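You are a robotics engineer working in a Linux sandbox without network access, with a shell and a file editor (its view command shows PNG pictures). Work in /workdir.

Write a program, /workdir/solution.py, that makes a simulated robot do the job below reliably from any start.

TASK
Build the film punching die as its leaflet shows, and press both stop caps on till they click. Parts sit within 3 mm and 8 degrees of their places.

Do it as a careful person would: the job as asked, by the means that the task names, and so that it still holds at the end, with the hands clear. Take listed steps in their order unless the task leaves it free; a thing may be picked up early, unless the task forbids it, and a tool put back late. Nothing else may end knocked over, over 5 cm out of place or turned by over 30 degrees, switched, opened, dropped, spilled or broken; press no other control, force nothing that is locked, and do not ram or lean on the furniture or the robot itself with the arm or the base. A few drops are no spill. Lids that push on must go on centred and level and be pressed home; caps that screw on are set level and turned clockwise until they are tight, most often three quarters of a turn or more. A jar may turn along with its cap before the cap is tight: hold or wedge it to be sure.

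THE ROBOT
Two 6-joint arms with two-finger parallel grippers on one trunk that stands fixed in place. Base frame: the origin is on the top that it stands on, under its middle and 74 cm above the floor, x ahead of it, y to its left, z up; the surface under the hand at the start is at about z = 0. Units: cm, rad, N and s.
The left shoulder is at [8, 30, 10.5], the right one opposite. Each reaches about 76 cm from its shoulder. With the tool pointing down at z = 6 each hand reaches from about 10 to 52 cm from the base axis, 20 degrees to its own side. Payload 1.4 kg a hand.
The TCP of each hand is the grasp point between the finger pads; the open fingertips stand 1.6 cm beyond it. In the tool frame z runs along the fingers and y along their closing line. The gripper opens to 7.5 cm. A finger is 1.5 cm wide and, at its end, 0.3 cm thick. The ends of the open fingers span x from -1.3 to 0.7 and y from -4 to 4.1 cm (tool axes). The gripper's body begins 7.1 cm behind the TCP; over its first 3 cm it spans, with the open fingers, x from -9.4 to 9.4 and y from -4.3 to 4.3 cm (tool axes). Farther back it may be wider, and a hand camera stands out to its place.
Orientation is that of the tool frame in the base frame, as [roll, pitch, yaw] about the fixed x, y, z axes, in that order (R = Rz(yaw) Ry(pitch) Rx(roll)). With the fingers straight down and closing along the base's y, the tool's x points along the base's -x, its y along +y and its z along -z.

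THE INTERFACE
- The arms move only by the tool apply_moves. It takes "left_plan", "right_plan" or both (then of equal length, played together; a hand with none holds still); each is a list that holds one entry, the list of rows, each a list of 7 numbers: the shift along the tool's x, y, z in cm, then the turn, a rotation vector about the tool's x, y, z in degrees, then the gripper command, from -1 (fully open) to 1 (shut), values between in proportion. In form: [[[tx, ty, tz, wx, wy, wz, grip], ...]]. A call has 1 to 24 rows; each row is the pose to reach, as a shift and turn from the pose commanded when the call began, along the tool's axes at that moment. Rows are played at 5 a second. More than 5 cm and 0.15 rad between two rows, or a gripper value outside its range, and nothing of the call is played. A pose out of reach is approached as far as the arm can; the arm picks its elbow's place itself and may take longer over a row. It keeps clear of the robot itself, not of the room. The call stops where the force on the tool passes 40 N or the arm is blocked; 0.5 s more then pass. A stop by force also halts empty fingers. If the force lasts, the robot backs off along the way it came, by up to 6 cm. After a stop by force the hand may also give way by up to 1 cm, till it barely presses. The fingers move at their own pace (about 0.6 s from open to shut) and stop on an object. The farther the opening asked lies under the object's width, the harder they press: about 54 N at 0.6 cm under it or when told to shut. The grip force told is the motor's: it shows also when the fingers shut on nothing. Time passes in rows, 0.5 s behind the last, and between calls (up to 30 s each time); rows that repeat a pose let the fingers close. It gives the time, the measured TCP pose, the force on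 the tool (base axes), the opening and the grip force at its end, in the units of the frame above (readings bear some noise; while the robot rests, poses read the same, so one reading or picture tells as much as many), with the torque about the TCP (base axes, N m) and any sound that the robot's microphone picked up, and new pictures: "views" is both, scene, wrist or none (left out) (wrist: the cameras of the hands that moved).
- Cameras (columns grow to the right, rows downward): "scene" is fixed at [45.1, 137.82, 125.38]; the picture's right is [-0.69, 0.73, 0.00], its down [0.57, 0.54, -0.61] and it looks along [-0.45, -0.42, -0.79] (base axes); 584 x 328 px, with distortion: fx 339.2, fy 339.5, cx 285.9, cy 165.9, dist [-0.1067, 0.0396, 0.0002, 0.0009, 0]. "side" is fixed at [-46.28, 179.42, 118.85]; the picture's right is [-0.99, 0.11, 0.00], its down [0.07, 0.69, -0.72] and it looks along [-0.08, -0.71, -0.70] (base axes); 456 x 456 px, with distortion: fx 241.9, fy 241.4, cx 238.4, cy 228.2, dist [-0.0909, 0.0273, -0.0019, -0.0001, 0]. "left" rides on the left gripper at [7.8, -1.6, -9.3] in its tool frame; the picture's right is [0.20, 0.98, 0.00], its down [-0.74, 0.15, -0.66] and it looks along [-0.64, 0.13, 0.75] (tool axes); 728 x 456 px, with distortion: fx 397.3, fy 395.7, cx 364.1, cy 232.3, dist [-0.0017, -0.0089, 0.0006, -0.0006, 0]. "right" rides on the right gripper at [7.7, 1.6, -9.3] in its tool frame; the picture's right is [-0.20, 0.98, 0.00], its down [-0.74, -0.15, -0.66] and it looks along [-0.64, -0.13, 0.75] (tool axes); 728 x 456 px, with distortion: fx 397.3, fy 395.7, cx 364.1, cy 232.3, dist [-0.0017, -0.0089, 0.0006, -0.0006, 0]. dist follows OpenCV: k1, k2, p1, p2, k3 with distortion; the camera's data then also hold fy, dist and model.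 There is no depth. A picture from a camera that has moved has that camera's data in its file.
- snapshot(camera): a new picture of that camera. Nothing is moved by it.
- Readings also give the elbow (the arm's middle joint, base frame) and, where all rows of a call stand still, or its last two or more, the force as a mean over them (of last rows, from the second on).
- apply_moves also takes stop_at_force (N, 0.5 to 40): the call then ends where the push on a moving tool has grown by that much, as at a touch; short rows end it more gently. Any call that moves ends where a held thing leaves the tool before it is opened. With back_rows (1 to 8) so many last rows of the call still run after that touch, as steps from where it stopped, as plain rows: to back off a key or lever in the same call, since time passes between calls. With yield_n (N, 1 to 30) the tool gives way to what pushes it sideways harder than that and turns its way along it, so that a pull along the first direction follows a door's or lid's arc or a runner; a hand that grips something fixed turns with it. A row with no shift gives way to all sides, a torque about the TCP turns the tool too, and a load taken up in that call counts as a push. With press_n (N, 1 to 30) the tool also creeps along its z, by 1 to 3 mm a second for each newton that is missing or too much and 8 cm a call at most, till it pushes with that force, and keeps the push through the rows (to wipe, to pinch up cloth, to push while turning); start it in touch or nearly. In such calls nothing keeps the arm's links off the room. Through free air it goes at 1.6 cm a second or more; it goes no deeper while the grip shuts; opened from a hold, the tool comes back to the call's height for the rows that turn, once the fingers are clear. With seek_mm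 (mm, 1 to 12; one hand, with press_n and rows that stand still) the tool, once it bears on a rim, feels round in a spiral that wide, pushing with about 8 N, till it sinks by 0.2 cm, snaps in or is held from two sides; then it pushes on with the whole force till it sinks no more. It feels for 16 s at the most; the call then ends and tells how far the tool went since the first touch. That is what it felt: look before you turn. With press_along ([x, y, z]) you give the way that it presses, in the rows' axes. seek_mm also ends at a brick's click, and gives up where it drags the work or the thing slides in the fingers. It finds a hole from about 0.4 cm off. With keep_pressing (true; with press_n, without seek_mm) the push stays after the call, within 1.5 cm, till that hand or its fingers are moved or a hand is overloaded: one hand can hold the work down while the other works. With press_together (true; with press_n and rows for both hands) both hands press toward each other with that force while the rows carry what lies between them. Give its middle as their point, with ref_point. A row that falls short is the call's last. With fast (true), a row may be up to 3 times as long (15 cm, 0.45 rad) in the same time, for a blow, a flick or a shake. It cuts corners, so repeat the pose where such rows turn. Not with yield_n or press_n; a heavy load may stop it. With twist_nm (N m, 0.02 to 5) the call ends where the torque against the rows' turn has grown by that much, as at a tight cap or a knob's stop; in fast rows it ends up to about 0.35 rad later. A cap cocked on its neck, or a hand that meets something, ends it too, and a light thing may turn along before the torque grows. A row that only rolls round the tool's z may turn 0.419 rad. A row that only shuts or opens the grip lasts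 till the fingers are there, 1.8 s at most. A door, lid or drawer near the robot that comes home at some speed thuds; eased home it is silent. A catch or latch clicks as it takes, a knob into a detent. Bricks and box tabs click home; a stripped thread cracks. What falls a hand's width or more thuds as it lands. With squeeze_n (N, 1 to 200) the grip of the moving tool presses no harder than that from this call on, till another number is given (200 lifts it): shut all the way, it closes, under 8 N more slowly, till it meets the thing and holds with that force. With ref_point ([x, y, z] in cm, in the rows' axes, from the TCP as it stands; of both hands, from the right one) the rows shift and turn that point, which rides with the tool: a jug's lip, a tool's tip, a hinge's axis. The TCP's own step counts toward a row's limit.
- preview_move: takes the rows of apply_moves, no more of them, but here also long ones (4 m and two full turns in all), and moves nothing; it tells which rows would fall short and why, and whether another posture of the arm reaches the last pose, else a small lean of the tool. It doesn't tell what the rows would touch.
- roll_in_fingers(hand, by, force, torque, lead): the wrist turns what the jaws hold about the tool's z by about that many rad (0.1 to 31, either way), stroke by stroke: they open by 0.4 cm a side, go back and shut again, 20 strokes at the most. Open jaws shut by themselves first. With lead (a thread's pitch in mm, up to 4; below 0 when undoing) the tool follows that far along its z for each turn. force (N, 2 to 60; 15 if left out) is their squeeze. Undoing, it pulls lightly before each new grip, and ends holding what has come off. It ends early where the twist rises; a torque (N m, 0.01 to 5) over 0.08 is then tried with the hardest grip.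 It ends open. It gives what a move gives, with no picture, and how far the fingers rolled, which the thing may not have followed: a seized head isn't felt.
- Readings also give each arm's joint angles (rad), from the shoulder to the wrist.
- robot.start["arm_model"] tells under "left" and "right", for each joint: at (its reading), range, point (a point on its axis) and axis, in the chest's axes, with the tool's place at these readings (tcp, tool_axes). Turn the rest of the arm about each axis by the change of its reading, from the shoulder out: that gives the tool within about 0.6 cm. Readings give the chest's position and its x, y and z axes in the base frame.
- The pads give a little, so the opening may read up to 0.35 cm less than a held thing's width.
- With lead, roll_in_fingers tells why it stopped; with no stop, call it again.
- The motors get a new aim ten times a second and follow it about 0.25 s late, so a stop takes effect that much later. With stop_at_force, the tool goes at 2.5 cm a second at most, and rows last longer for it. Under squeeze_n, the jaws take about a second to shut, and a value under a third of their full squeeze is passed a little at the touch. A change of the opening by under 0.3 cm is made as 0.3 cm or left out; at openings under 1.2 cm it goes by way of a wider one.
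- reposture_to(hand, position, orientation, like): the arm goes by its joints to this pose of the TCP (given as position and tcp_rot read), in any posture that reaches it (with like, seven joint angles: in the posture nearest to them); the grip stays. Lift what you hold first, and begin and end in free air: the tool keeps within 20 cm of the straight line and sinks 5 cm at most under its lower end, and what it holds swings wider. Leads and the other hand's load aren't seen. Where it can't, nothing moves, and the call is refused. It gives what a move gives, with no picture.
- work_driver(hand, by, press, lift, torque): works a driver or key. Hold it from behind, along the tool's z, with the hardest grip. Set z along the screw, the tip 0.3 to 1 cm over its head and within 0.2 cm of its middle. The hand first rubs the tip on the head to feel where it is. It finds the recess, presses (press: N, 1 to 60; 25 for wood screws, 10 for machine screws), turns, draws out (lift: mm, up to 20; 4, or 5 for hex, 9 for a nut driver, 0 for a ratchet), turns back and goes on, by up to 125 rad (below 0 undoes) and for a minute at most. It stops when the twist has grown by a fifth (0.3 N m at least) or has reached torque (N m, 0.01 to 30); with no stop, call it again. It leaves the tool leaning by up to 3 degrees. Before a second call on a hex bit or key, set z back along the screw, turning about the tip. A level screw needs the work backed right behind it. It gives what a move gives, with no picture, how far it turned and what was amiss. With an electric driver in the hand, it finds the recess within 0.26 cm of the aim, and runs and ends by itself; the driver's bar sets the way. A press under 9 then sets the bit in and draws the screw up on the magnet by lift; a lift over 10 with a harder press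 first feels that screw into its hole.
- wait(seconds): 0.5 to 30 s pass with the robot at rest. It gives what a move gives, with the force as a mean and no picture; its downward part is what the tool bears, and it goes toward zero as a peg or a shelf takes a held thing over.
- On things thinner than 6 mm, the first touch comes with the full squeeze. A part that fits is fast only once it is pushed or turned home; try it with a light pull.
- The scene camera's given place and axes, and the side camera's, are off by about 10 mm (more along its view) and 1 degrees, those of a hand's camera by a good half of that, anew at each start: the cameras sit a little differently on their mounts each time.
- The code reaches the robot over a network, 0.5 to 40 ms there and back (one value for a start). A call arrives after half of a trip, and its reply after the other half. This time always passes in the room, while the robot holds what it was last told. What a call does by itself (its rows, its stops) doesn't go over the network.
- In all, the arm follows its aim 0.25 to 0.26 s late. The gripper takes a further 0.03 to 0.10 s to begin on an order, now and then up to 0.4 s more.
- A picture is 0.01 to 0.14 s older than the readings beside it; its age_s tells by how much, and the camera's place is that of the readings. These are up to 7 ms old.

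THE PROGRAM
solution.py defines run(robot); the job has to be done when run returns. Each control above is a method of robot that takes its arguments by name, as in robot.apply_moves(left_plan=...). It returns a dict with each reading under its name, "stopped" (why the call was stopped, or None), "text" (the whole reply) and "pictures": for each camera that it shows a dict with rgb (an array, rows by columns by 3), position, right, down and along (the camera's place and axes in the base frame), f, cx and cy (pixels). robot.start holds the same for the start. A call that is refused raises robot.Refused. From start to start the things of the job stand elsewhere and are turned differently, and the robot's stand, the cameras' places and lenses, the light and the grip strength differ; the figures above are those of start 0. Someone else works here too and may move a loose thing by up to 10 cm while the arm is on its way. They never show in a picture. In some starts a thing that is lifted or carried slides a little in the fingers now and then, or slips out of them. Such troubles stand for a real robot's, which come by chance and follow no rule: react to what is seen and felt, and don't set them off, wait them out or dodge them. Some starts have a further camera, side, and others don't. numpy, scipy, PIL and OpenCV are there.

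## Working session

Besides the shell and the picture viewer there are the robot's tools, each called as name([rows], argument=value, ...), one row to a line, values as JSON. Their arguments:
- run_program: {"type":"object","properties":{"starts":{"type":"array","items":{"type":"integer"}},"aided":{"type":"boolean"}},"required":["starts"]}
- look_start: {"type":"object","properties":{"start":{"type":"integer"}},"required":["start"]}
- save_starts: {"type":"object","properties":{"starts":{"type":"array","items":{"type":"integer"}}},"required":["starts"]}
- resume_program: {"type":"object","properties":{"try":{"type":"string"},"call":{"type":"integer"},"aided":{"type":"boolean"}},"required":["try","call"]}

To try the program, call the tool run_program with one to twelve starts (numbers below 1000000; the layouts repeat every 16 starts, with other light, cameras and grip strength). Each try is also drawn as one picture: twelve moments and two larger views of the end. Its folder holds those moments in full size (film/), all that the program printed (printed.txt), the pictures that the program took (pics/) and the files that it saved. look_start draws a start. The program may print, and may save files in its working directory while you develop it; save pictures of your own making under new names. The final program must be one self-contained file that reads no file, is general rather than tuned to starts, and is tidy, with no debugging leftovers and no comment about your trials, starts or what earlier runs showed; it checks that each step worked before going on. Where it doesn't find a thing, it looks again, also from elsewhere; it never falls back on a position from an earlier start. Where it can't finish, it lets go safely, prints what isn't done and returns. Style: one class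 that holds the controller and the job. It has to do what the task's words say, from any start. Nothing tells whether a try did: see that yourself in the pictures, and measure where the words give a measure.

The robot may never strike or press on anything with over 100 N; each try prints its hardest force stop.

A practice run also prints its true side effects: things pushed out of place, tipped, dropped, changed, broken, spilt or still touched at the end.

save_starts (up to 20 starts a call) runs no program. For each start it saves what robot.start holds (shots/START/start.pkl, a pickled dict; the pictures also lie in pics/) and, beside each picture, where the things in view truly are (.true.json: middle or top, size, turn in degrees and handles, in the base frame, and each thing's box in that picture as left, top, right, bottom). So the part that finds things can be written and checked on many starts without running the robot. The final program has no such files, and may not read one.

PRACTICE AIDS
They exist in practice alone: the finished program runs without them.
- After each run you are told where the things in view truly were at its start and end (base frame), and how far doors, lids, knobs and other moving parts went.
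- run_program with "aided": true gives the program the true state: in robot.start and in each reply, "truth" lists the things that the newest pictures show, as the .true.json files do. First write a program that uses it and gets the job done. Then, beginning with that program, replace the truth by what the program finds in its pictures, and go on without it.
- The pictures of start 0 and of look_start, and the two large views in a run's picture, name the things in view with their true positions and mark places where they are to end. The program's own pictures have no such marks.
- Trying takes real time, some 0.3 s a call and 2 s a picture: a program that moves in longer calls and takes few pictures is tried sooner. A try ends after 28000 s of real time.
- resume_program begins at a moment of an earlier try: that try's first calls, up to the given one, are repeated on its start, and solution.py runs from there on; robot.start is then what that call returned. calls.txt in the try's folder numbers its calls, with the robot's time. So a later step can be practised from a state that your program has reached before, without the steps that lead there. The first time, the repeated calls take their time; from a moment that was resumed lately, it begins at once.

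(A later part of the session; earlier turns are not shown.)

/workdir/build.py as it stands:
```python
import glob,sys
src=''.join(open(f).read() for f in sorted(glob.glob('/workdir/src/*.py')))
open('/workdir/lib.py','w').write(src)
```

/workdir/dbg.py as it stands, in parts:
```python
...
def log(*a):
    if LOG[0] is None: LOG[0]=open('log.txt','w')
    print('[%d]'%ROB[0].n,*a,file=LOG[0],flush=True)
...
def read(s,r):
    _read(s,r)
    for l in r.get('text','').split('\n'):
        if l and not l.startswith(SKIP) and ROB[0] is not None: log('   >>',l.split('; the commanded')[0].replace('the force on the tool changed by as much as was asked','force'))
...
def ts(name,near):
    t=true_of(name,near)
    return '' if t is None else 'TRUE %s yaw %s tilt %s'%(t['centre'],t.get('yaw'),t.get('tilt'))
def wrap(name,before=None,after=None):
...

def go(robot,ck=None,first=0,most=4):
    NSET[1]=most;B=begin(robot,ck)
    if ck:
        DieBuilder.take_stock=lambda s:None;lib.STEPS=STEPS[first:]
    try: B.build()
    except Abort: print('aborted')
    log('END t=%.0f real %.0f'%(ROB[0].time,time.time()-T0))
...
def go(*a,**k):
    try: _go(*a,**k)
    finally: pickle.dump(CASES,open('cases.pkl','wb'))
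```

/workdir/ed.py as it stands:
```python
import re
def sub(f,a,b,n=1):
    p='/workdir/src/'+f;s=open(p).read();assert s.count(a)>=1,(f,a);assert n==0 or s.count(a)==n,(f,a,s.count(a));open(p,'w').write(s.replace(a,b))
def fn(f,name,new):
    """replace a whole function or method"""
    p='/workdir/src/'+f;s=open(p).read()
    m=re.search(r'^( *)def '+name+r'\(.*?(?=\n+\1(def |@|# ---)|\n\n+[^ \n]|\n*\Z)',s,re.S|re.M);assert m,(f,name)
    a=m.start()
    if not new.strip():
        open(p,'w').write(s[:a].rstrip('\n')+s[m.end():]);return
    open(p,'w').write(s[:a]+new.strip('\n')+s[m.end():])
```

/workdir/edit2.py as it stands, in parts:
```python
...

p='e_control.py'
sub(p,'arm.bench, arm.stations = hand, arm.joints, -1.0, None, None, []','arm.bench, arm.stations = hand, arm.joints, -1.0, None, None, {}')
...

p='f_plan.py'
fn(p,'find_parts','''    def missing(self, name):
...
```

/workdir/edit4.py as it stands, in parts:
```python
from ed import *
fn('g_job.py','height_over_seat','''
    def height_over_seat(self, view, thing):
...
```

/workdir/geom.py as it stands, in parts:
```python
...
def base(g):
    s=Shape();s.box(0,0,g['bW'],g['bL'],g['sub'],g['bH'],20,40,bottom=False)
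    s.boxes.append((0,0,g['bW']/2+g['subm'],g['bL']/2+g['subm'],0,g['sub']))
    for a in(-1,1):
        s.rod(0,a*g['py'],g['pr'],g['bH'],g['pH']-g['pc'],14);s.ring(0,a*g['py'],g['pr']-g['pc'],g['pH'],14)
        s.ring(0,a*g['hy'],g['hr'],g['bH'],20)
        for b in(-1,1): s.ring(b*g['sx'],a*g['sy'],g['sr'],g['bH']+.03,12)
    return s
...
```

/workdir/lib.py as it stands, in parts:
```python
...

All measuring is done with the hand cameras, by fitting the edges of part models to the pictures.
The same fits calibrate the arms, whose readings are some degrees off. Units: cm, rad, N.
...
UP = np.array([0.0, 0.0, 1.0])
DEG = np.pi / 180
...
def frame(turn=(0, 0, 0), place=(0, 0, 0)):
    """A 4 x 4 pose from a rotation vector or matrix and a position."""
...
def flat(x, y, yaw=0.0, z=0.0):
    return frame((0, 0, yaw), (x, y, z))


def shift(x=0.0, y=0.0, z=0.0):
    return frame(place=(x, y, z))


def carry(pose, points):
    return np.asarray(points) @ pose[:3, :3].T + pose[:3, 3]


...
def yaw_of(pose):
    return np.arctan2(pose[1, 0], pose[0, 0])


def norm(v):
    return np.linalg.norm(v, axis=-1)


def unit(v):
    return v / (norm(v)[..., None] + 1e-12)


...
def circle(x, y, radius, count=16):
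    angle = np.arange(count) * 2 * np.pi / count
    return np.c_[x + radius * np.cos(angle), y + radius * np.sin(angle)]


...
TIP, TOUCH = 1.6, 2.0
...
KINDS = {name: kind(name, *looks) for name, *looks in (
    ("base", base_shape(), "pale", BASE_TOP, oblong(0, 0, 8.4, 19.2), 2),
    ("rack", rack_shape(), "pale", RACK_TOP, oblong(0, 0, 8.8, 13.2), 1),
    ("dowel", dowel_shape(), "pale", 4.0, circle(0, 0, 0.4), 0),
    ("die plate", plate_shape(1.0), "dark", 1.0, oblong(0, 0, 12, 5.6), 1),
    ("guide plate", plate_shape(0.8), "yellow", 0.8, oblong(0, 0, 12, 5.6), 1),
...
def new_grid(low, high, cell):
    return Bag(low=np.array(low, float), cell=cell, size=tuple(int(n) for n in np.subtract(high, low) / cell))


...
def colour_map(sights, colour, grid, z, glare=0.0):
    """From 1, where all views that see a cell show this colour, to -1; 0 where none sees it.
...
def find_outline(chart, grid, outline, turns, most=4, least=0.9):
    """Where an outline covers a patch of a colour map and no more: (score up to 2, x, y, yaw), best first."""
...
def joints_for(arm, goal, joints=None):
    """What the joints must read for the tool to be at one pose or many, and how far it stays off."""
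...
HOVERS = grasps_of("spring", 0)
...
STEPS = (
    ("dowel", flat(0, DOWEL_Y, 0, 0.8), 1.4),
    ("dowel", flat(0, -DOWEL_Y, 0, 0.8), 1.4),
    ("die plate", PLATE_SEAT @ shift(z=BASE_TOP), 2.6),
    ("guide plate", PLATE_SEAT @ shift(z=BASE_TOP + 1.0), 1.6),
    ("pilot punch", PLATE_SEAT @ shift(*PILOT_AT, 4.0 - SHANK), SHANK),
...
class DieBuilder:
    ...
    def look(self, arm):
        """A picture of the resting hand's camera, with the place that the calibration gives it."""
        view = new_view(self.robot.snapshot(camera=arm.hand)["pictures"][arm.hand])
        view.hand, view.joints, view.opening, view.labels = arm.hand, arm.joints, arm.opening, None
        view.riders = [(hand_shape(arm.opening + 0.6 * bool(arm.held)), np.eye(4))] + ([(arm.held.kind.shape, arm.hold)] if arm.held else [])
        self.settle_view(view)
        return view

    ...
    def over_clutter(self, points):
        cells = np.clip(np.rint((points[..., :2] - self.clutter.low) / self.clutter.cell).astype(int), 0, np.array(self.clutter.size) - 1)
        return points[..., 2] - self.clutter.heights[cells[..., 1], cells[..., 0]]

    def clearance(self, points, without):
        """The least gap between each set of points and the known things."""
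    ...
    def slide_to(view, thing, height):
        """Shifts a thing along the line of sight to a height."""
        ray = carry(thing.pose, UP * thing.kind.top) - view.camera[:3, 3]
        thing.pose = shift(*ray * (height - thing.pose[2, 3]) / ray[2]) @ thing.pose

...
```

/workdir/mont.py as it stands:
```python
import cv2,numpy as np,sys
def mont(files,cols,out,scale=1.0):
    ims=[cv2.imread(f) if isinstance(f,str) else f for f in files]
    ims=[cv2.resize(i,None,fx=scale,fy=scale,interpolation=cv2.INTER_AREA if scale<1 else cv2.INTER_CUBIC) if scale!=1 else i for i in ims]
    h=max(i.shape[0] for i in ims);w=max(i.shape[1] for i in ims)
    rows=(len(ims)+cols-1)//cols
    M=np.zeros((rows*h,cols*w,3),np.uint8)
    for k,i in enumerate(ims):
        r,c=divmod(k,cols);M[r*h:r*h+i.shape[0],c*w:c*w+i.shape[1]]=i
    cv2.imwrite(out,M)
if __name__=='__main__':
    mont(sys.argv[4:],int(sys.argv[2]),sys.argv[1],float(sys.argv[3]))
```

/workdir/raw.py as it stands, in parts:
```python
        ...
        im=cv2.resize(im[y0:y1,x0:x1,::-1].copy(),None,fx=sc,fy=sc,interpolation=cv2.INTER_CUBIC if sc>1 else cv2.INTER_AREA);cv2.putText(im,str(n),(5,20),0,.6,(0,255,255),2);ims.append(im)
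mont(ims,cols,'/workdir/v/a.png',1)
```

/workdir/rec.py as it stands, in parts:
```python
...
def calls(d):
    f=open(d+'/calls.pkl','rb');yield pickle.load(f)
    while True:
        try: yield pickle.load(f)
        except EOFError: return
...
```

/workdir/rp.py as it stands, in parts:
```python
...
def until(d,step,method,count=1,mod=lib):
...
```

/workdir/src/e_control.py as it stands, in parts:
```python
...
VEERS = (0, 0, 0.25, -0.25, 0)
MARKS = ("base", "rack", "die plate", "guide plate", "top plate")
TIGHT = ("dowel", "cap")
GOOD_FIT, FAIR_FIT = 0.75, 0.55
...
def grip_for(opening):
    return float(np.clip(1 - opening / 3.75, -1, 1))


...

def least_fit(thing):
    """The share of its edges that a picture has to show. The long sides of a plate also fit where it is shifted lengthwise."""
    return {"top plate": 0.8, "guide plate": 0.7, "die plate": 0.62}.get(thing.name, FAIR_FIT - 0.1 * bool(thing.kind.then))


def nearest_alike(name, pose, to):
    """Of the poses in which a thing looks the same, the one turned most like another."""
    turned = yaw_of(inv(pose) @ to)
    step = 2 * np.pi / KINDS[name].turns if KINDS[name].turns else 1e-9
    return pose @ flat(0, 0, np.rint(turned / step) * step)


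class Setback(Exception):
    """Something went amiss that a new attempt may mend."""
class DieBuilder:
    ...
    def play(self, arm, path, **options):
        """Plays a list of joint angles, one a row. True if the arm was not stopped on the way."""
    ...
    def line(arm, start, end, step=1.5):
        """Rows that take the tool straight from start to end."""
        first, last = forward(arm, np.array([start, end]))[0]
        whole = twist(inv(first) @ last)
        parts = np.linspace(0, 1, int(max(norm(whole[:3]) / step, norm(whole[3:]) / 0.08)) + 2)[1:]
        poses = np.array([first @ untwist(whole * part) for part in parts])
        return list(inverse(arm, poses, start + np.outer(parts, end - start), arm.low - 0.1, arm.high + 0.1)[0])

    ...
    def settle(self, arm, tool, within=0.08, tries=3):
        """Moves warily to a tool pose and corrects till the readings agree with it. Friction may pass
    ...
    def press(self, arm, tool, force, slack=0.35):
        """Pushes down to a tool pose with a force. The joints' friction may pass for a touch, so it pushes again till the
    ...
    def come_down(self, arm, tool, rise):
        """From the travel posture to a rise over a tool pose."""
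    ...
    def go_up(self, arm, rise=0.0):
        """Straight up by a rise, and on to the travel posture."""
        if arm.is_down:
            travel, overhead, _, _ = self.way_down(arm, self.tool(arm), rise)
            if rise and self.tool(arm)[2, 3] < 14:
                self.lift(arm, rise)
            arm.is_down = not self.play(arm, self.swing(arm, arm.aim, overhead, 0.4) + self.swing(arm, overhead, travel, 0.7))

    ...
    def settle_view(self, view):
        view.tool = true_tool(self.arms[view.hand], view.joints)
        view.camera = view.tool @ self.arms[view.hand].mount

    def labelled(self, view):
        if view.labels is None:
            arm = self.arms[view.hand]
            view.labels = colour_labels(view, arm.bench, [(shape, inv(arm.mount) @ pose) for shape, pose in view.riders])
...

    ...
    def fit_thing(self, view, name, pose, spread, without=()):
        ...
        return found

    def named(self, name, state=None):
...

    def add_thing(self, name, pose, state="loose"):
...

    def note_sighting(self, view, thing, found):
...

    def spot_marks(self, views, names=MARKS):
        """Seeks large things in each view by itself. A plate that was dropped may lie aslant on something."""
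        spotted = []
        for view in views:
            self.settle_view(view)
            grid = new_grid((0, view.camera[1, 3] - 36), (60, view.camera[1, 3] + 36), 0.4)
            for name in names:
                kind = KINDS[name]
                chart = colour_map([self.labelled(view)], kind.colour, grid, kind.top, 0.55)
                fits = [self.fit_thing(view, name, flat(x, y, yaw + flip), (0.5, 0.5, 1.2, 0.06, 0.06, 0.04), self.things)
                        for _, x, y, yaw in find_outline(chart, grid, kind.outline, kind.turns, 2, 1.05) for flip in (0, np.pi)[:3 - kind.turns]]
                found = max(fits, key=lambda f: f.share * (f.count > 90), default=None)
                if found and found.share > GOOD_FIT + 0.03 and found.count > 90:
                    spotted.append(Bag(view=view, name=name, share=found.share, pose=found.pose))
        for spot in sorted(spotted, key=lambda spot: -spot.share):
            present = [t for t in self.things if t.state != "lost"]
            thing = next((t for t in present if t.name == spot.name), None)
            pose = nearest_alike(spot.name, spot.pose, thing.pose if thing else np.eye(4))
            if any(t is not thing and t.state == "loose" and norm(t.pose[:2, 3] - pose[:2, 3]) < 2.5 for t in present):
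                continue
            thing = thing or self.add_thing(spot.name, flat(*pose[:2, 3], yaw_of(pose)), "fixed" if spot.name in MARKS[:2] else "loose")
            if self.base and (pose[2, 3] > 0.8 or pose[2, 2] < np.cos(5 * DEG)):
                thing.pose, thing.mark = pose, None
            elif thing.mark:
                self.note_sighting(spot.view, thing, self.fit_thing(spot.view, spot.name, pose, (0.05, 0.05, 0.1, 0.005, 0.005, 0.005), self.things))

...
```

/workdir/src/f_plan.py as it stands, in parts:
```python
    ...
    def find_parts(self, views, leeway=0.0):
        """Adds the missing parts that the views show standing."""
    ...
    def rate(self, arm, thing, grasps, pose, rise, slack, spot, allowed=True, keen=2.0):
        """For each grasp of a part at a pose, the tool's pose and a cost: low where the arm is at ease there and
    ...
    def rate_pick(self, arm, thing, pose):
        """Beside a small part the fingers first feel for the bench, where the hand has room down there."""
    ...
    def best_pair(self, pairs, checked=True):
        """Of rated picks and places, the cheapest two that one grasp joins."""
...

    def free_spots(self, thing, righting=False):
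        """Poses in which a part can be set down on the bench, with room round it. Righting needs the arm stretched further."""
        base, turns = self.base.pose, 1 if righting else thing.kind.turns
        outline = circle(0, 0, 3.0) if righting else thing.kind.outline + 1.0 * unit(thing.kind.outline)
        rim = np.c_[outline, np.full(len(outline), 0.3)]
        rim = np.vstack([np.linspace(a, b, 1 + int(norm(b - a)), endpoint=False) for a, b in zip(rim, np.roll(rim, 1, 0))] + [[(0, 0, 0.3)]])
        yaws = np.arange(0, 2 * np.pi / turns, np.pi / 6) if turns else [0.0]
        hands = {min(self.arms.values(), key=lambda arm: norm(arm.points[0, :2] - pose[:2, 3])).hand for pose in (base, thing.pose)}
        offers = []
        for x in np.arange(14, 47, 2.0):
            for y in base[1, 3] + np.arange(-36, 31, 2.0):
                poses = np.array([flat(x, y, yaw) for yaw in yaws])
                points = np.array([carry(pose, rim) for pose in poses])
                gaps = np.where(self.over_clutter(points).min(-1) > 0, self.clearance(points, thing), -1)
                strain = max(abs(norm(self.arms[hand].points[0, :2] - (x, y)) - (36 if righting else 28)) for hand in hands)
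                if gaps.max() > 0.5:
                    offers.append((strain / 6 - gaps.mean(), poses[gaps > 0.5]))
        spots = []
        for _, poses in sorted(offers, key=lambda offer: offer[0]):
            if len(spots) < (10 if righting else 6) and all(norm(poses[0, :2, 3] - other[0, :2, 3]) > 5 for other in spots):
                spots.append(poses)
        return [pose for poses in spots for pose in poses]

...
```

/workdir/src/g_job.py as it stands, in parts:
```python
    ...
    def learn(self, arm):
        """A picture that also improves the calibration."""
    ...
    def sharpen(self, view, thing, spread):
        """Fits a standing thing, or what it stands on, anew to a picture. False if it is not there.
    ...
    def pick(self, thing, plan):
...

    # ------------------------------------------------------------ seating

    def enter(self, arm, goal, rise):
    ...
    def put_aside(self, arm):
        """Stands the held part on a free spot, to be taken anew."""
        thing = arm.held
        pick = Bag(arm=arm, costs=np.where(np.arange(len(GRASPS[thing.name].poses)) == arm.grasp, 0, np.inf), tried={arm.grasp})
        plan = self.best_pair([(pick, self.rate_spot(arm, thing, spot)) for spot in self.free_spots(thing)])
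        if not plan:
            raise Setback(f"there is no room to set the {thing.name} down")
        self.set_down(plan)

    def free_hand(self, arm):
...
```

```bash
cd /workdir; python3 - <<'E'
import cv2,sys,glob,json,numpy as np
from rec import *
from mont import mont
ims=[]
for d,ns in (('runs/036_start251',range(190,256)),('runs/036_start253',range(192,201))):
    c=0
    for i,cl in enumerate(calls(d)):
        if i>max(ns): break
        if i in ns and cl[0]=='snapshot':
            t=[t for t in cl[2].get('truth',[]) if t['name'].startswith('brass')]
            if t and c<(6 if '251' in d else 3):
                if c==0: print(d,i,t[0])
                c+=1
                im=np.ascontiguousarray(list(cl[2]['pictures'].values())[0]['rgb'][...,::-1]);cv2.putText(im,f'{d[-3:]} {i}',(5,25),0,.8,(0,255,255),2);ims.append(im)
mont(ims,3,'/workdir/v/a.png',.75)
E
```

```text
runs/036_start251 193 {'name': 'brass guide plate', 'centre': [21.1, 9.7, 1.6], 'size': [12.0, 5.6, 0.8], 'yaw': -90.0, 'tilt': 26, 'foot_top_z': [0.0, 3.1]}
runs/036_start253 194 {'name': 'brass guide plate', 'centre': [35.5, 10.9, 0.4], 'size': [12.0, 5.6, 0.8], 'yaw': -98.0, 'tilt': 0, 'foot_top_z': [0.0, 0.8]}
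```

View /workdir/v/a.png

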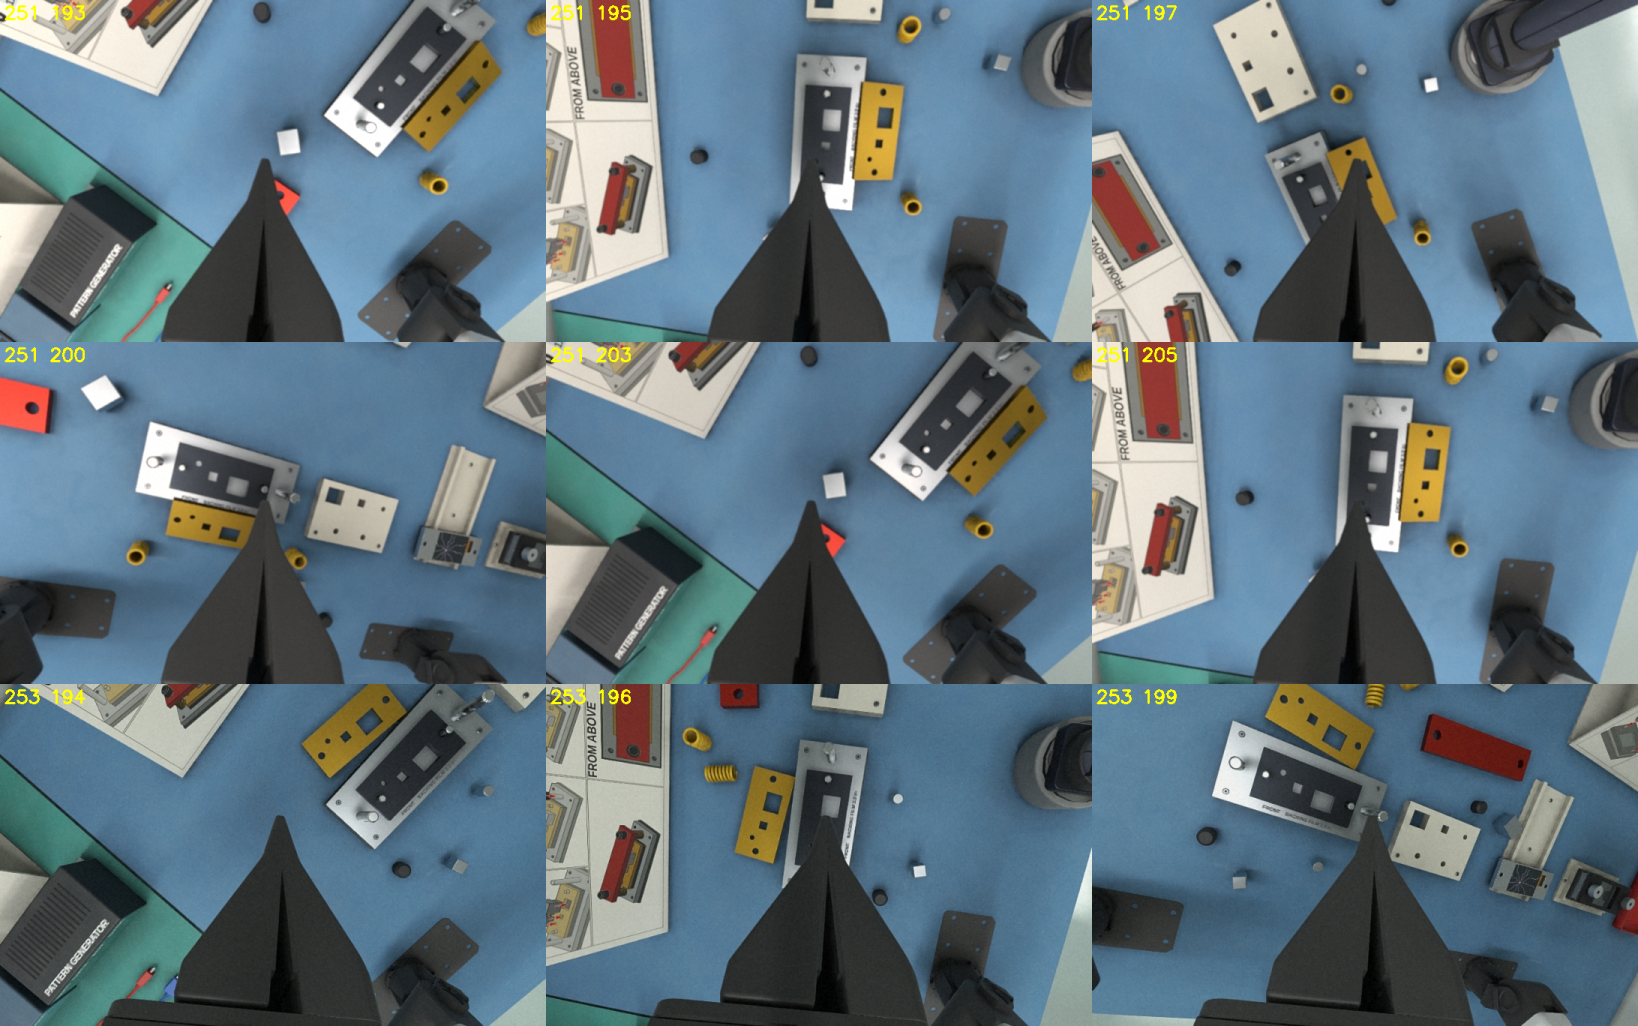

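```bash
cd /workdir; cat src/d_arm.py | sed -n 1,75p; python3 t25.py 036_start255 122-134 | cut -c1-330; W=170 ./lg 036_start255 | awk '/STEP 2/{f=1} /STEP 3/{f=0} f' | grep -v "offset\|out of reach"
```

```text
# ---------------------------------------------------------------- arm model

JOINTS = [0, 1, 3, 4, 5, 6]
# An arm's errors: each joint's offset, its sag for each N m, and a twist of the hand on its flange.
USUAL_ERRORS = np.r_[np.zeros(6), np.array([0, 0.15, 0.15, 0.8, 0.8, 0]) * DEG, np.zeros(6)]
ERROR_SPREAD = np.r_[np.full(6, 2.5 * DEG), np.array([0.01, 0.15, 0.15, 0.5, 0.5, 0.01]) * DEG, np.full(3, 0.3), np.full(3, 0.3 * DEG)]
JOINT_PLAY = np.array([0.1, 0.1, 0.1, 0.15, 0.15, 0.15]) * DEG


def new_arm(start, hand):
    model, chest = start["arm_model"][hand], np.array(start["chest position"])
    axes = unit(np.array(model["axis"])[JOINTS])
    low, high = np.array(model["range"])[JOINTS].T
    tool = frame(Rotation.from_matrix(np.array(model["tool_axes"]).T).as_matrix(), np.array(model["tcp"]) + chest)
    return Bag(zero=np.array(model["at"])[JOINTS], low=low, high=high, axes=axes, points=np.array(model["point"])[JOINTS] + chest,
               crosses=np.cross(np.eye(3), axes[:, None]), tool=tool, errors=USUAL_ERRORS.copy())


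def forward(arm, joints):
    """Tool pose, joint axes and points on them, for one set of joint angles or for many."""
    joints = np.asarray(joints, float)
    turn = np.broadcast_to(np.eye(3), joints.shape[:-1] + (3, 3))
    place, axes, points = np.zeros(joints.shape[:-1] + (3,)), [], []
    for k in range(6):
        axes.append(turn @ arm.axes[k])
        points.append(turn @ arm.points[k] + place)
        angle = (joints[..., k] - arm.zero[k])[..., None, None]
        turn = turn @ (np.eye(3) + np.sin(angle) * arm.crosses[k] + (1 - np.cos(angle)) * arm.crosses[k] @ arm.crosses[k])
        place = points[-1] - turn @ arm.points[k]
    pose = np.zeros(joints.shape[:-1] + (4, 4))
    pose[..., :3, :3], pose[..., :3, 3], pose[..., 3, 3] = turn, place, 1
    return pose @ arm.tool, np.stack(axes, -2), np.stack(points, -2)


def inverse(arm, goal, joints=None, low=None, high=None):
    """Joint angles for one tool pose or for many, and how far each stays off (cm)."""
    low, high = (arm.low, arm.high) if low is None else (low, high)
    if joints is None:
        heading = np.arctan2(goal[..., 1, 3] - arm.points[0, 1], goal[..., 0, 3] - arm.points[0, 0])
        roll = (heading - np.arctan2(goal[..., 1, 1], goal[..., 0, 1]) + np.pi / 2 + np.pi) % (2 * np.pi) - np.pi
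        joints = np.zeros(heading.shape + (6,)) + (0, 0.5, 1.6, 1.0, 1.57, 0)
        joints[..., 0], joints[..., 5] = heading * arm.axes[0, 2], np.clip(-roll * np.sign(arm.axes[5, 2]), -2, 2)
    joints = np.zeros(goal.shape[:-2] + (6,)) + joints
    for _ in range(25):
        pose, axes, points = forward(arm, joints)
        turn = turn_of(goal[..., :3, :3] @ np.swapaxes(pose[..., :3, :3], -1, -2))
        miss = np.concatenate([goal[..., :3, 3] - pose[..., :3, 3], 20 * turn], -1)
        if norm(miss).max() < 1e-3:
            break
        slopes = np.concatenate([np.cross(axes, pose[..., None, :3, 3] - points), 20 * axes], -1)
        step = np.linalg.solve(slopes @ np.swapaxes(slopes, -1, -2) + np.eye(6), slopes @ miss[..., None])[..., 0]
        joints = np.clip(joints + step / np.maximum(1, np.abs(step).max(-1, keepdims=True) / 0.4), low, high)
    return joints, norm(miss)


def gravity(arm, joints):
    """About the torques (N m) that the arm's own weight puts on its joints."""
    pose, axes, points = forward(arm, joints)
    middles = (points[..., 1:5, :] + points[..., 2:, :]) / 2
    centres = np.concatenate([middles, (pose @ (-3.0, 0, -10, 1))[..., None, :3]], -2)
    weights = np.triu(np.ones((6, 6)))[:, 1:] * (14.7, 9.8, 4.4, 3.9, 7.8)
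    levers = weights @ centres - weights.sum(1)[:, None] * points
    return (np.cross(levers, -UP) * axes).sum(-1) / 100


def true_tool(arm, joints, errors=None, torques=None):
    """Where the tool is when the joints read so."""
    errors = arm.errors if errors is None else errors
    torques = gravity(arm, joints) if torques is None else torques
    return forward(arm, joints + errors[:6] + errors[6:12] * torques)[0] @ untwist(errors[12:])


def joints_for(arm, goal, joints=None):
123 20 [ 24.16 -15.99   8.78   2.06  22.72   1.42  -0.92] {} -> [ 8.03 13.99  6.62] [-3.11 -0.02  3.1 ] [ 0.3 -0.3  0. ] t 197.2 w 7.22
124 2 [-0.14 -0.    0.07  0.23 -0.5  -0.39 -0.92] {} -> [ 8.11 14.03  6.51] [-3.11 -0.02  3.1 ] [-0.4 -1.4  0.8] t 198.1 w 7.22
126 8 [-0.13 -0.12  3.06  1.44 -0.18 -0.22 -0.92] {'stop_at_force': 15} -> [ 8.24 13.88  3.79] [-3.09 -0.01  3.11] [-1.8  0.3  1.4] t 200.4 w 7.22
127 2 [ 0.03 -0.04  0.34  0.11  0.49 -0.12 -0.92] {'stop_at_force': 15} -> [ 8.24 13.88  3.79] [-3.09 -0.01  3.11] [-1.5 -0.3  0.5] t 201.2 w 7.22
       left hand out of reach, approached as far as the arm can: row 1 (row 1: the arm would meet the robot's body; short by 0.3 cm and 0.0 rad)
129 5 [ 0.05  0.03  1.72 -0.18  0.44 -0.04 -0.92] {'stop_at_force': 15} -> [ 8.24 13.88  3.79] [-3.09 -0.01  3.11] [-0.2 -0.2  1.5] t 202.0 w 7.22
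       left hand out of reach, approached as far as the arm can: row 1 (row 1: the arm would meet the robot's body; short by 0.5 cm and 0.0 rad)
130 5 [ 0.05  0.03  1.72 -0.18  0.44 -0.04 -0.92] {'stop_at_force': 15} -> [ 8.24 13.88  3.79] [-3.09 -0.01  3.11] [-0.7 -0.4  0.9] t 202.7 w 7.22
       left hand out of reach, approached as far as the arm can: row 1 (row 1: the arm would meet the robot's body; short by 0.4 cm and 0.0 rad)
131 5 [ 0.05  0.03  1.72 -0.18  0.44 -0.04 -0.92] {'stop_at_force': 15} -> [ 8.24 13.89  3.78] [-3.09 -0.01  3.11] [-1.5 -0.2  1. ] t 203.4 w 7.22
       left hand out of reach, approached as far as the arm can: row 1 (row 1: the arm would meet the robot's body; short by 0.4 cm and 0.0 rad)
132 5 [ 0.05  0.02  1.71 -0.18  0.44 -0.04 -0.92] {'stop_at_force': 22} -> [ 8.24 13.89  3.78] [-3.09 -0.01  3.11] [-0.8  0.2  1. ] t 204.2 w 7.22
       left hand out of reach, approached as far as the arm can: row 1 (row 1: the arm would meet the robot's body; short by 0.4 cm and 0.0 rad)
133 5 [ 0.05  0.02  1.71 -0.18  0.44 -0.04 -0.92] {'stop_at_force': 22} -> [ 8.24 13.89  3.78] [-3.09 -0.01  3.11] [-0.4  0.2  0.8] t 204.9 w 7.22
       left hand out of reach, approached as far as the arm can: row 1 (row 1: the arm would meet the robot's body; short by 0.4 cm and 0.0 rad)
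134 8 [ 0.04 -0.17 -3.42  0.02 -0.01  0.   -0.92] {} -> [ 8.12 14.06  6.93] [-3.1  -0.01  3.11] [-0.1 -0.3 -1.3] t 207.1 w 7.22
[119] STEP 2 die plate t=189 real 309
[122] PLAN die plate [ 8.2 14.8] left cost 2.5 pitch 0.00 grasp 0 0 
[133] SETBACK the hand does not get to its place
[161] PLAN die plate [ 8.21 14.68] left cost 6.9 pitch -0.17 grasp 8 8 
[174] PICKED width 5.59 hold (0.05 0.00 -0.02|0.0 -0.1 0.0)
[185]   press 10 dz -2.46 F [ 1.7 -2.7  1.9]
[186] ENTERED
[187]   press 12 dz -0.00 F [ 0.7  0.  -0.8]
[191] HEIGHT die plate -0.01 TRUE [27.5, 10.5, 2.7] yaw -90.0 tilt 0
```

```bash
cd /workdir; python3 - <<'E'
from ed import *
sub('e_control.py','''MARKS = (''','''# How a dropped plate may lie: its roll, its pitch and the height of what is under its lowest edge.
LEANS = ([(roll, 0, 0) for roll in (0.3, -0.3, 0.55, -0.55, 0.85, -0.85)] + [(0, pitch, 0) for pitch in (0.2, -0.2, 0.4, -0.4)]
         + [(roll, pitch, z) for z in (2.5, 5.5) for roll, pitch in ((0, 0), (0.35, 0), (-0.35, 0), (0, 0.25), (0, -0.25))] + [(0, 0, 8.5)])
MARKS = (''')
fn('e_control.py','spot_marks','''
    def spot_mark(self, view, name):
        """The best fit of a large thing to a view, if it is a good one. A plate that was dropped may lie aslant on something."""
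        kind, grid = KINDS[name], new_grid((0, view.camera[1, 3] - 36), (60, view.camera[1, 3] + 36), 0.4)
        chart = colour_map([self.labelled(view)], kind.colour, grid, kind.top, 0.55)
        flats = [flat(x, y, yaw + flip) for _, x, y, yaw in find_outline(chart, grid, kind.outline, kind.turns, 2, 1.05) for flip in (0, np.pi)[:3 - kind.turns]]
        for leans in ([(0, 0, 0)], LEANS * bool(self.base)):
            fits = []
            for pose, (roll, pitch, z) in product(flats, leans):
                start = Bag(kind=kind, pose=pose @ frame((roll, pitch, 0)))
                self.slide_to(view, start, z - carry(start.pose, kind.shape.corners)[:, 2].min())
                fits.append(self.fit_thing(view, name, start.pose, (0.5, 0.5, 1.2, 0.07, 0.06, 0.04), self.things))
            fits = [found for found in fits if found.share > GOOD_FIT + 0.03 and found.count > 90 and (not self.base or self.is_borne(kind, found.pose))]
            if fits:
                return max(fits, key=lambda found: found.share)
        return None

    def is_borne(self, kind, pose):
        """Whether a plate at a pose has the bench or a known thing under it, unlike one that a leaflet shows."""
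        return (-1.5 < carry(pose, kind.shape.corners)[:, 2].min() < 1.5 and self.over_clutter(pose[:3, 3]) > -5
                or pose[2, 3] > 0 and self.clearance(pose[None, :3, 3] * (1, 1, 0), None) < 2)

    def spot_marks(self, views, names=MARKS):
        """Seeks large things in each view by itself."""
        for view in views:
            self.settle_view(view)
        spotted = [(self.spot_mark(view, name), view, name) for view, name in product(views, names)]
        for found, view, name in sorted((spot for spot in spotted if spot[0]), key=lambda spot: -spot[0].share):
            present = [t for t in self.things if t.state != "lost"]
            thing = next((t for t in present if t.name == name), None)
            pose = nearest_alike(name, found.pose, thing.pose if thing else np.eye(4))
            if any(t is not thing and t.name in MARKS and t.state == "loose" and norm(t.pose[:2, 3] - pose[:2, 3]) < 2.5 for t in present):
                continue
            if not thing and self.base and (pose[2, 3] > 0.8 or pose[2, 2] < np.cos(5 * DEG)):
                self.add_thing(name, pose).mark = None
                continue
            thing = thing or self.add_thing(name, flat(*pose[:2, 3], yaw_of(pose)), "fixed" if name in MARKS[:2] else "loose")
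            if thing.mark and (not self.base or norm(pose[:3, 3] - thing.pose[:3, 3]) < 1.5):
                self.note_sighting(view, thing, self.fit_thing(view, name, pose, (0.05, 0.05, 0.1, 0.005, 0.005, 0.005), self.things))
''')
E
python3 build.py; cat > t34.py <<'E'
import sys,time; from rp import *
d,step,cnt=sys.argv[1],int(sys.argv[2]),int(sys.argv[3])
B,a=until(d,step,'find_parts',cnt);views=a[0];name=STEPS[step][0]
t0=time.time()
for v in views:
    B.settle_view(v);f=B.spot_mark(v,name)
    print(v.hand,None if f is None else (round(f.share,2),f.count,f.pose[:3,3],round(yaw_of(f.pose)/DEG),f.pose[:3,2]),'%.1f'%(time.time()-t0))
E
python3 t34.py runs/036_start251 3 1; python3 t34.py runs/036_start253 3 1
```

```text
Trying again: the guide plate slipped out of the fingers.
left (np.float64(0.97), 207, array([19.95,  9.84,  0.86]), -90, array([-0.43,  0.  ,  0.9 ])) 0.9
left (np.float64(0.98), 201, array([19.98,  9.77,  1.21]), -91, array([-0.43, -0.  ,  0.9 ])) 1.0
left None 1.1
left (np.float64(0.98), 168, array([19.91,  9.63,  1.14]), -91, array([-0.42,  0.01,  0.91])) 1.8
Trying again: the guide plate slipped out of the fingers.
left (np.float64(1.0), 198, array([35.72, 11.74, -0.28]), -96, array([ 0., -0.,  1.])) 0.1
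left (np.float64(0.95), 201, array([35.88, 11.46, -0.16]), -96, array([-0.01, -0.01,  1.  ])) 0.2
left (np.float64(0.96), 188, array([35.95, 11.28, -0.08]), -97, array([-0.02,  0.02,  1.  ])) 0.3
left None 0.3
```

```bash
cd /workdir; python3 - <<'E'
from ed import *
fn('g_job.py','hover','''
    def hover(self, place, height, thing=None, step=None):
        """Brings a hand to a height over a place; over a thing, shut, with room to go on down to it, and upright
        unless it is to go on sideways by a step. Gives its arm, if one gets there."""
        rise, slack = (height - 0.2, -HOVERS.widths[0] / 2) if thing else (0.2, 0.7)
        allowed, looks = HOVERS.leans <= (1 if not thing else 0 if step is None else 0.4), []
        for arm in self.arms.values():
            looks.append(self.rate(arm, thing, HOVERS, shift(*place + (height - rise) * UP), rise, slack, place + 0.5 * UP, allowed, 5))
            if step is not None:
                looks[-1].costs += self.rate(arm, thing, HOVERS, shift(*place + step + 0.2 * UP), rise, slack, place, allowed, 0).costs
        plan = self.best_pair(list(zip(looks, looks)))
        if plan:
            plan.arm.grip = grip_for(plan.pick.openings[plan.grasp])
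            self.come_down(plan.arm, plan.pick.tools[plan.grasp], rise)
        return plan and plan.arm
''')
sub('g_job.py','''    # ------------------------------------------------------------ seating
''','''    def drag(self, thing):
        """Draws a part that is hemmed in out onto the open bench, under the shut fingertips. True if it tried."""
        for step in self.ways_out(thing):
            arm = self.hover(carry(thing.pose, UP * thing.kind.top), 3.0, thing, step)
            if arm:
                break
        else:
            return False
        if self.sharpen(self.learn(arm), thing, 0.6):
            tool = frame(self.tool(arm)[:3, :3], carry(thing.pose, UP * thing.kind.top)) @ shift(z=-TOUCH)
            self.settle(arm, shift(z=0.8) @ tool, 0.15, 2)
            self.press(arm, tool, 8)
            slide = shift(*step[:2]) @ self.tool(arm)
            aim = arm.aim + joints_for(arm, slide, arm.joints)[0] - arm.joints
            self.play(arm, [arm.aim] * 4 + self.line(arm, arm.aim, aim, 0.4) + [aim] * 2, press_n=8)
            thing.pose = shift(*step[:2]) @ thing.pose
        thing.state = "lost"
        self.go_up(arm, 3.0)
        return True

    # ------------------------------------------------------------ seating
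''')
sub('f_plan.py','''    def free_spots(self''','''    def ways_out(self, thing):
        """Steps that take a part down onto the bench with more room round it, and the less through other things the better."""
        pose, offers = flat(*thing.pose[:2, 3], yaw_of(thing.pose)), []
        rim = carry(pose, rim_of(thing.kind.outline))
        hemmed = self.clearance(rim, thing)
        for x, y in np.vstack([circle(0, 0, length, 12) for length in (2.5, 4, 6, 8)]):
            points = rim + np.linspace(0, 1, 6)[1:, None, None] * (x, y, 0)
            gaps = np.minimum(self.clearance(points[..., None, :], thing), np.where(self.over_clutter(points) > 0, 3, -1))
            if gaps[-1].min() > hemmed + 0.5:
                offers.append((np.hypot(x, y) / 6 - min(gaps[-1].min(), 2.2) - 3 * min(gaps.min() - min(hemmed, 0.5), 0), shift(x, y) @ pose))
        offers = [(cost + min(self.rate_pick(arm, thing, end).costs.min() for arm in self.arms.values()) / 6, end)
                  for cost, end in sorted(offers, key=lambda offer: offer[0])[:10]]
        return [end[:3, 3] - thing.pose[:3, 3] for cost, end in sorted(offers, key=lambda offer: offer[0])[:4] if cost < np.inf]

    def free_spots(self''')
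sub('f_plan.py','''        outline = circle(0, 0, 3.0) if righting else thing.kind.outline + 1.0 * unit(thing.kind.outline)
        rim = np.c_[outline, np.full(len(outline), 0.3)]
        rim = np.vstack([np.linspace(a, b, 1 + int(norm(b - a)), endpoint=False) for a, b in zip(rim, np.roll(rim, 1, 0))] + [[(0, 0, 0.3)]])
''','''        rim = rim_of(circle(0, 0, 3.0) if righting else thing.kind.outline + 1.0 * unit(thing.kind.outline))
''')
sub('e_control.py','''def least_fit(''','''def rim_of(outline):
    """Points along an outline and in its middle, just over the bench."""
    rim = np.c_[outline, np.full(len(outline), 0.3)]
    return np.vstack([np.linspace(a, b, 1 + int(norm(b - a)), endpoint=False) for a, b in zip(rim, np.roll(rim, 1, 0))] + [[(0, 0, 0.3)]])


def least_fit(''')
sub('g_job.py','''                if not plan:
                    raise Setback(f"no grasp reaches the {thing.name}")
                self.pick(''','''                if not plan:
                    searches *= not self.drag(thing)
                    raise Setback(f"no grasp reaches the {thing.name}")
                self.pick(''')
E
python3 build.py; cat >> dbg.py <<'E'
wrap('ways_out',None,lambda s,r,th:log('WAYS',th.name,th.pose[:3,3],th.pose[:3,2],r))
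wrap('drag',lambda s,th:log('DRAG',ts(th.name,th.pose[:3,3])),lambda s,r,th:log('DRAGGED',r))
E
cat > t35.py <<'E'
import sys,time; from rp import *
d,step,cnt=sys.argv[1],int(sys.argv[2]),int(sys.argv[3])
B,a=until(d,step,'find_parts',cnt);views=a[0];name=STEPS[step][0]
B.find_parts(views);th=B.named(name,'loose')[0];print(th.pose[:3,3],th.pose[:3,2],B.base.pose[:3,3])
t0=time.time();print(B.ways_out(th),time.time()-t0)
E
python3 t35.py runs/036_start251 3 1; python3 t35.py runs/036_start253 3 1; grep -n "CHECKPOINT 3" runs/036_start25[13]/log.txt
```

```text
Trying again: the guide plate slipped out of the fingers.
[19.91  9.63  1.14] [-0.42  0.01  0.91] [26.23 10.4   0.  ]
[array([-3.46, -2.  , -1.14]), array([-4.  ,  0.  , -1.14]), array([-2.5 ,  0.  , -1.14]), array([-6.  ,  0.  , -1.14])] 0.44748711585998535
Trying again: the guide plate slipped out of the fingers.
[35.72 11.74  0.  ] [ 0. -0.  1.] [27.92 10.82  0.  ]
[array([3. , 5.2, 0. ]), array([4.  , 6.93, 0.  ]), array([6.93, 4.  , 0.  ]), array([ 2.17, -1.25,  0.  ])] 0.46059465408325195
runs/036_start251/log.txt:160:[172] CHECKPOINT 3
runs/036_start253/log.txt:133:[176] CHECKPOINT 3
```

```bash
cd /workdir; python3 - <<'E'
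s=open('dbg.py').read()
s=s.replace("def go(robot,ck=None,first=0,most=4):","def go(robot,ck=None,first=0,most=4,last=12):").replace("lib.STEPS=STEPS[first:]","lib.STEPS=STEPS[first:last]")
open('dbg.py','w').write(s)
E
cat > solution.py <<'E'
import sys; sys.path.insert(0,'/workdir')
from dbg import *
def run(robot):
    s=os.getcwd().split('start')[-1].split('_')[0]
    go(robot,f'/workdir/runs/036_start{s}/ck_3.pkl',3,most=7,last=4)
E
```

```text
(no output)
```

resume_program(try="036_start251", call=172, aided=true)

```text
start 251: the program ran to its end; ended at 522 s after 141 calls; force stops 0; side effects: none; picture: runs/037_start251/film.png
truly, at the start (base frame, cm): black die plate middle [41.7, 30.2, 0.5], turned -116.0 degrees; brass guide plate middle [13.8, 7.7, 0.4], turned -4.0 degrees; red top plate middle [29.2, 39.7, 0.6], turned 93.0 degrees; window punch middle [33.1, 25.2, 1.7], turned -44.0 degrees; yellow die spring middle [15.8, 18.4, 1.9], turned 55.0 degrees; yellow die spring middle [18.8, -2.4, 1.9], turned -11.0 degrees; black stop cap middle [45.2, 15.0, 0.9], turned 93.0 degrees; cracked screen middle [25.5, -29.5, 1.6], turned -87.0 degrees; silver thumb nut middle [28.0, -43.4, 4.9], turned -90.0 degrees; black front bezel middle [28.0, -49.0, 3.8], turned -90.0 degrees; new screen middle [28.0, -49.0, 2.6], turned -90.0 degrees; panel back case middle [28.0, -49.0, 2.9], turned -90.0 degrees; display leaflet middle [58.9, -49.0, 13.3], turned -90.0 degrees; punching die leaflet middle [61.1, 10.7, 13.3], turned -88.0 degrees; silver thumb nut middle [28.0, -54.6, 4.9], turned -90.0 degrees; scrap tray middle [31.5, -69.0, 1.1], turned -90.0 degrees
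truly, at the end (base frame, cm): black die plate middle [27.5, 10.5, 2.7], turned -90.0 degrees; brass guide plate middle [27.5, 10.5, 3.6], turned -90.0 degrees; red top plate middle [29.2, 39.7, 0.6], turned 93.0 degrees; window punch middle [33.1, 25.2, 1.7], turned -44.0 degrees; yellow die spring middle [15.8, 18.4, 1.9], turned 55.0 degrees; yellow die spring middle [18.8, -2.4, 1.9], turned -11.0 degrees; black stop cap middle [45.2, 15.0, 0.9], turned 93.0 degrees; cracked screen middle [25.5, -29.5, 1.6], turned -87.0 degrees; silver thumb nut middle [28.0, -43.4, 4.9], turned -90.0 degrees; black front bezel middle [28.0, -49.0, 3.8], turned -90.0 degrees; clear cover window middle [28.0, -49.0, 3.2], turned -90.0 degrees; new screen middle [28.0, -49.0, 2.6], turned -90.0 degrees; panel back case middle [28.0, -49.0, 2.9], turned -90.0 degrees; silver thumb nut middle [28.0, -54.6, 4.9], turned -90.0 degrees; yellow plug middle [21.7, 53.5, 0.6], turned 180.0 degrees; blue plug middle [29.9, 54.3, 0.6], turned -180.0 degrees
Trying again: the guide plate slipped out of the fingers.
The guide plate is nowhere to be seen.
Not done: guide plate
```

resume_program(try="036_start253", call=176, aided=true)

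```text
start 253: the program ran to its end; ended at 1256 s after 413 calls; force stops 0; side effects: none; picture: runs/038_start253/film.png
truly, at the start (base frame, cm): black die plate middle [40.8, 20.7, 0.5], turned 128.0 degrees; brass guide plate middle [20.4, 31.9, 0.4], turned 172.0 degrees; red top plate middle [41.4, -11.6, 0.6], turned 97.0 degrees; window punch middle [32.9, -21.1, 1.7], turned 61.0 degrees; yellow die spring middle [44.9, 2.4, 1.9], turned 91.0 degrees; yellow die spring middle [36.6, 6.3, 1.9], turned -160.0 degrees; cracked screen middle [25.5, -29.5, 1.6], turned -87.0 degrees; silver thumb nut middle [28.0, -43.4, 4.9], turned -90.0 degrees; black front bezel middle [28.0, -49.0, 3.8], turned -90.0 degrees; new screen middle [28.0, -49.0, 2.6], turned -90.0 degrees; panel back case middle [28.0, -49.0, 2.9], turned -90.0 degrees; display leaflet middle [58.9, -49.0, 13.3], turned -90.0 degrees; punching die leaflet middle [58.8, 9.5, 13.3], turned -87.0 degrees; silver thumb nut middle [28.0, -54.6, 4.9], turned -90.0 degrees; scrap tray middle [31.5, -69.0, 1.1], turned -90.0 degrees
truly, at the end (base frame, cm): black die plate middle [27.5, 10.5, 2.7], turned -90.0 degrees; brass guide plate middle [35.4, 11.8, 0.4], turned -89.0 degrees; red top plate middle [41.4, -11.6, 0.6], turned 97.0 degrees; window punch middle [32.9, -21.1, 1.7], turned 61.0 degrees; square punch middle [14.6, 14.9, 1.7], turned -163.0 degrees; pilot punch middle [18.8, 6.5, 1.7], turned -87.0 degrees; steel dowel middle [27.5, 15.5, 2.8], turned -1.0 degrees; yellow die spring middle [44.9, 2.4, 1.9], turned 91.0 degrees; yellow die spring middle [42.2, 4.8, 1.0], turned -121.0 degrees; black stop cap middle [18.5, 19.6, 0.9], turned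 155.0 degrees; black stop cap middle [34.0, -15.4, 0.9], turned 82.0 degrees; cracked screen middle [25.5, -29.5, 1.6], turned -87.0 degrees; silver thumb nut middle [28.0, -43.4, 4.9], turned -90.0 degrees; black front bezel middle [28.0, -49.0, 3.8], turned -90.0 degrees; new screen middle [28.0, -49.0, 2.6], turned -90.0 degrees; panel back case middle [28.0, -49.0, 2.9], turned -90.0 degrees
Trying again: the guide plate slipped out of the fingers.
Trying again: no grasp reaches the guide plate.
Trying again: no grasp reaches the guide plate.
Trying again: no grasp reaches the guide plate.
Trying again: no grasp reaches the guide plate.
Trying again: no grasp reaches the guide plate.
Trying again: no grasp reaches the guide plate.
Trying again: no grasp reaches the guide plate.
Trying again: no grasp reaches the guide plate.
Trying again: no grasp reaches the guide plate.
Trying again: no grasp reaches the guide plate.
Trying again: no grasp reaches the guide plate.
Trying again: no grasp reaches the guide plate.
Trying again: no grasp reaches the guide plate.
Trying again: no grasp reaches the guide plate.
Trying again: no grasp reaches the guide plate.
Trying again: no grasp reaches the guide plate.
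Trying again: no grasp reaches the guide plate.
Not done: guide plate
```

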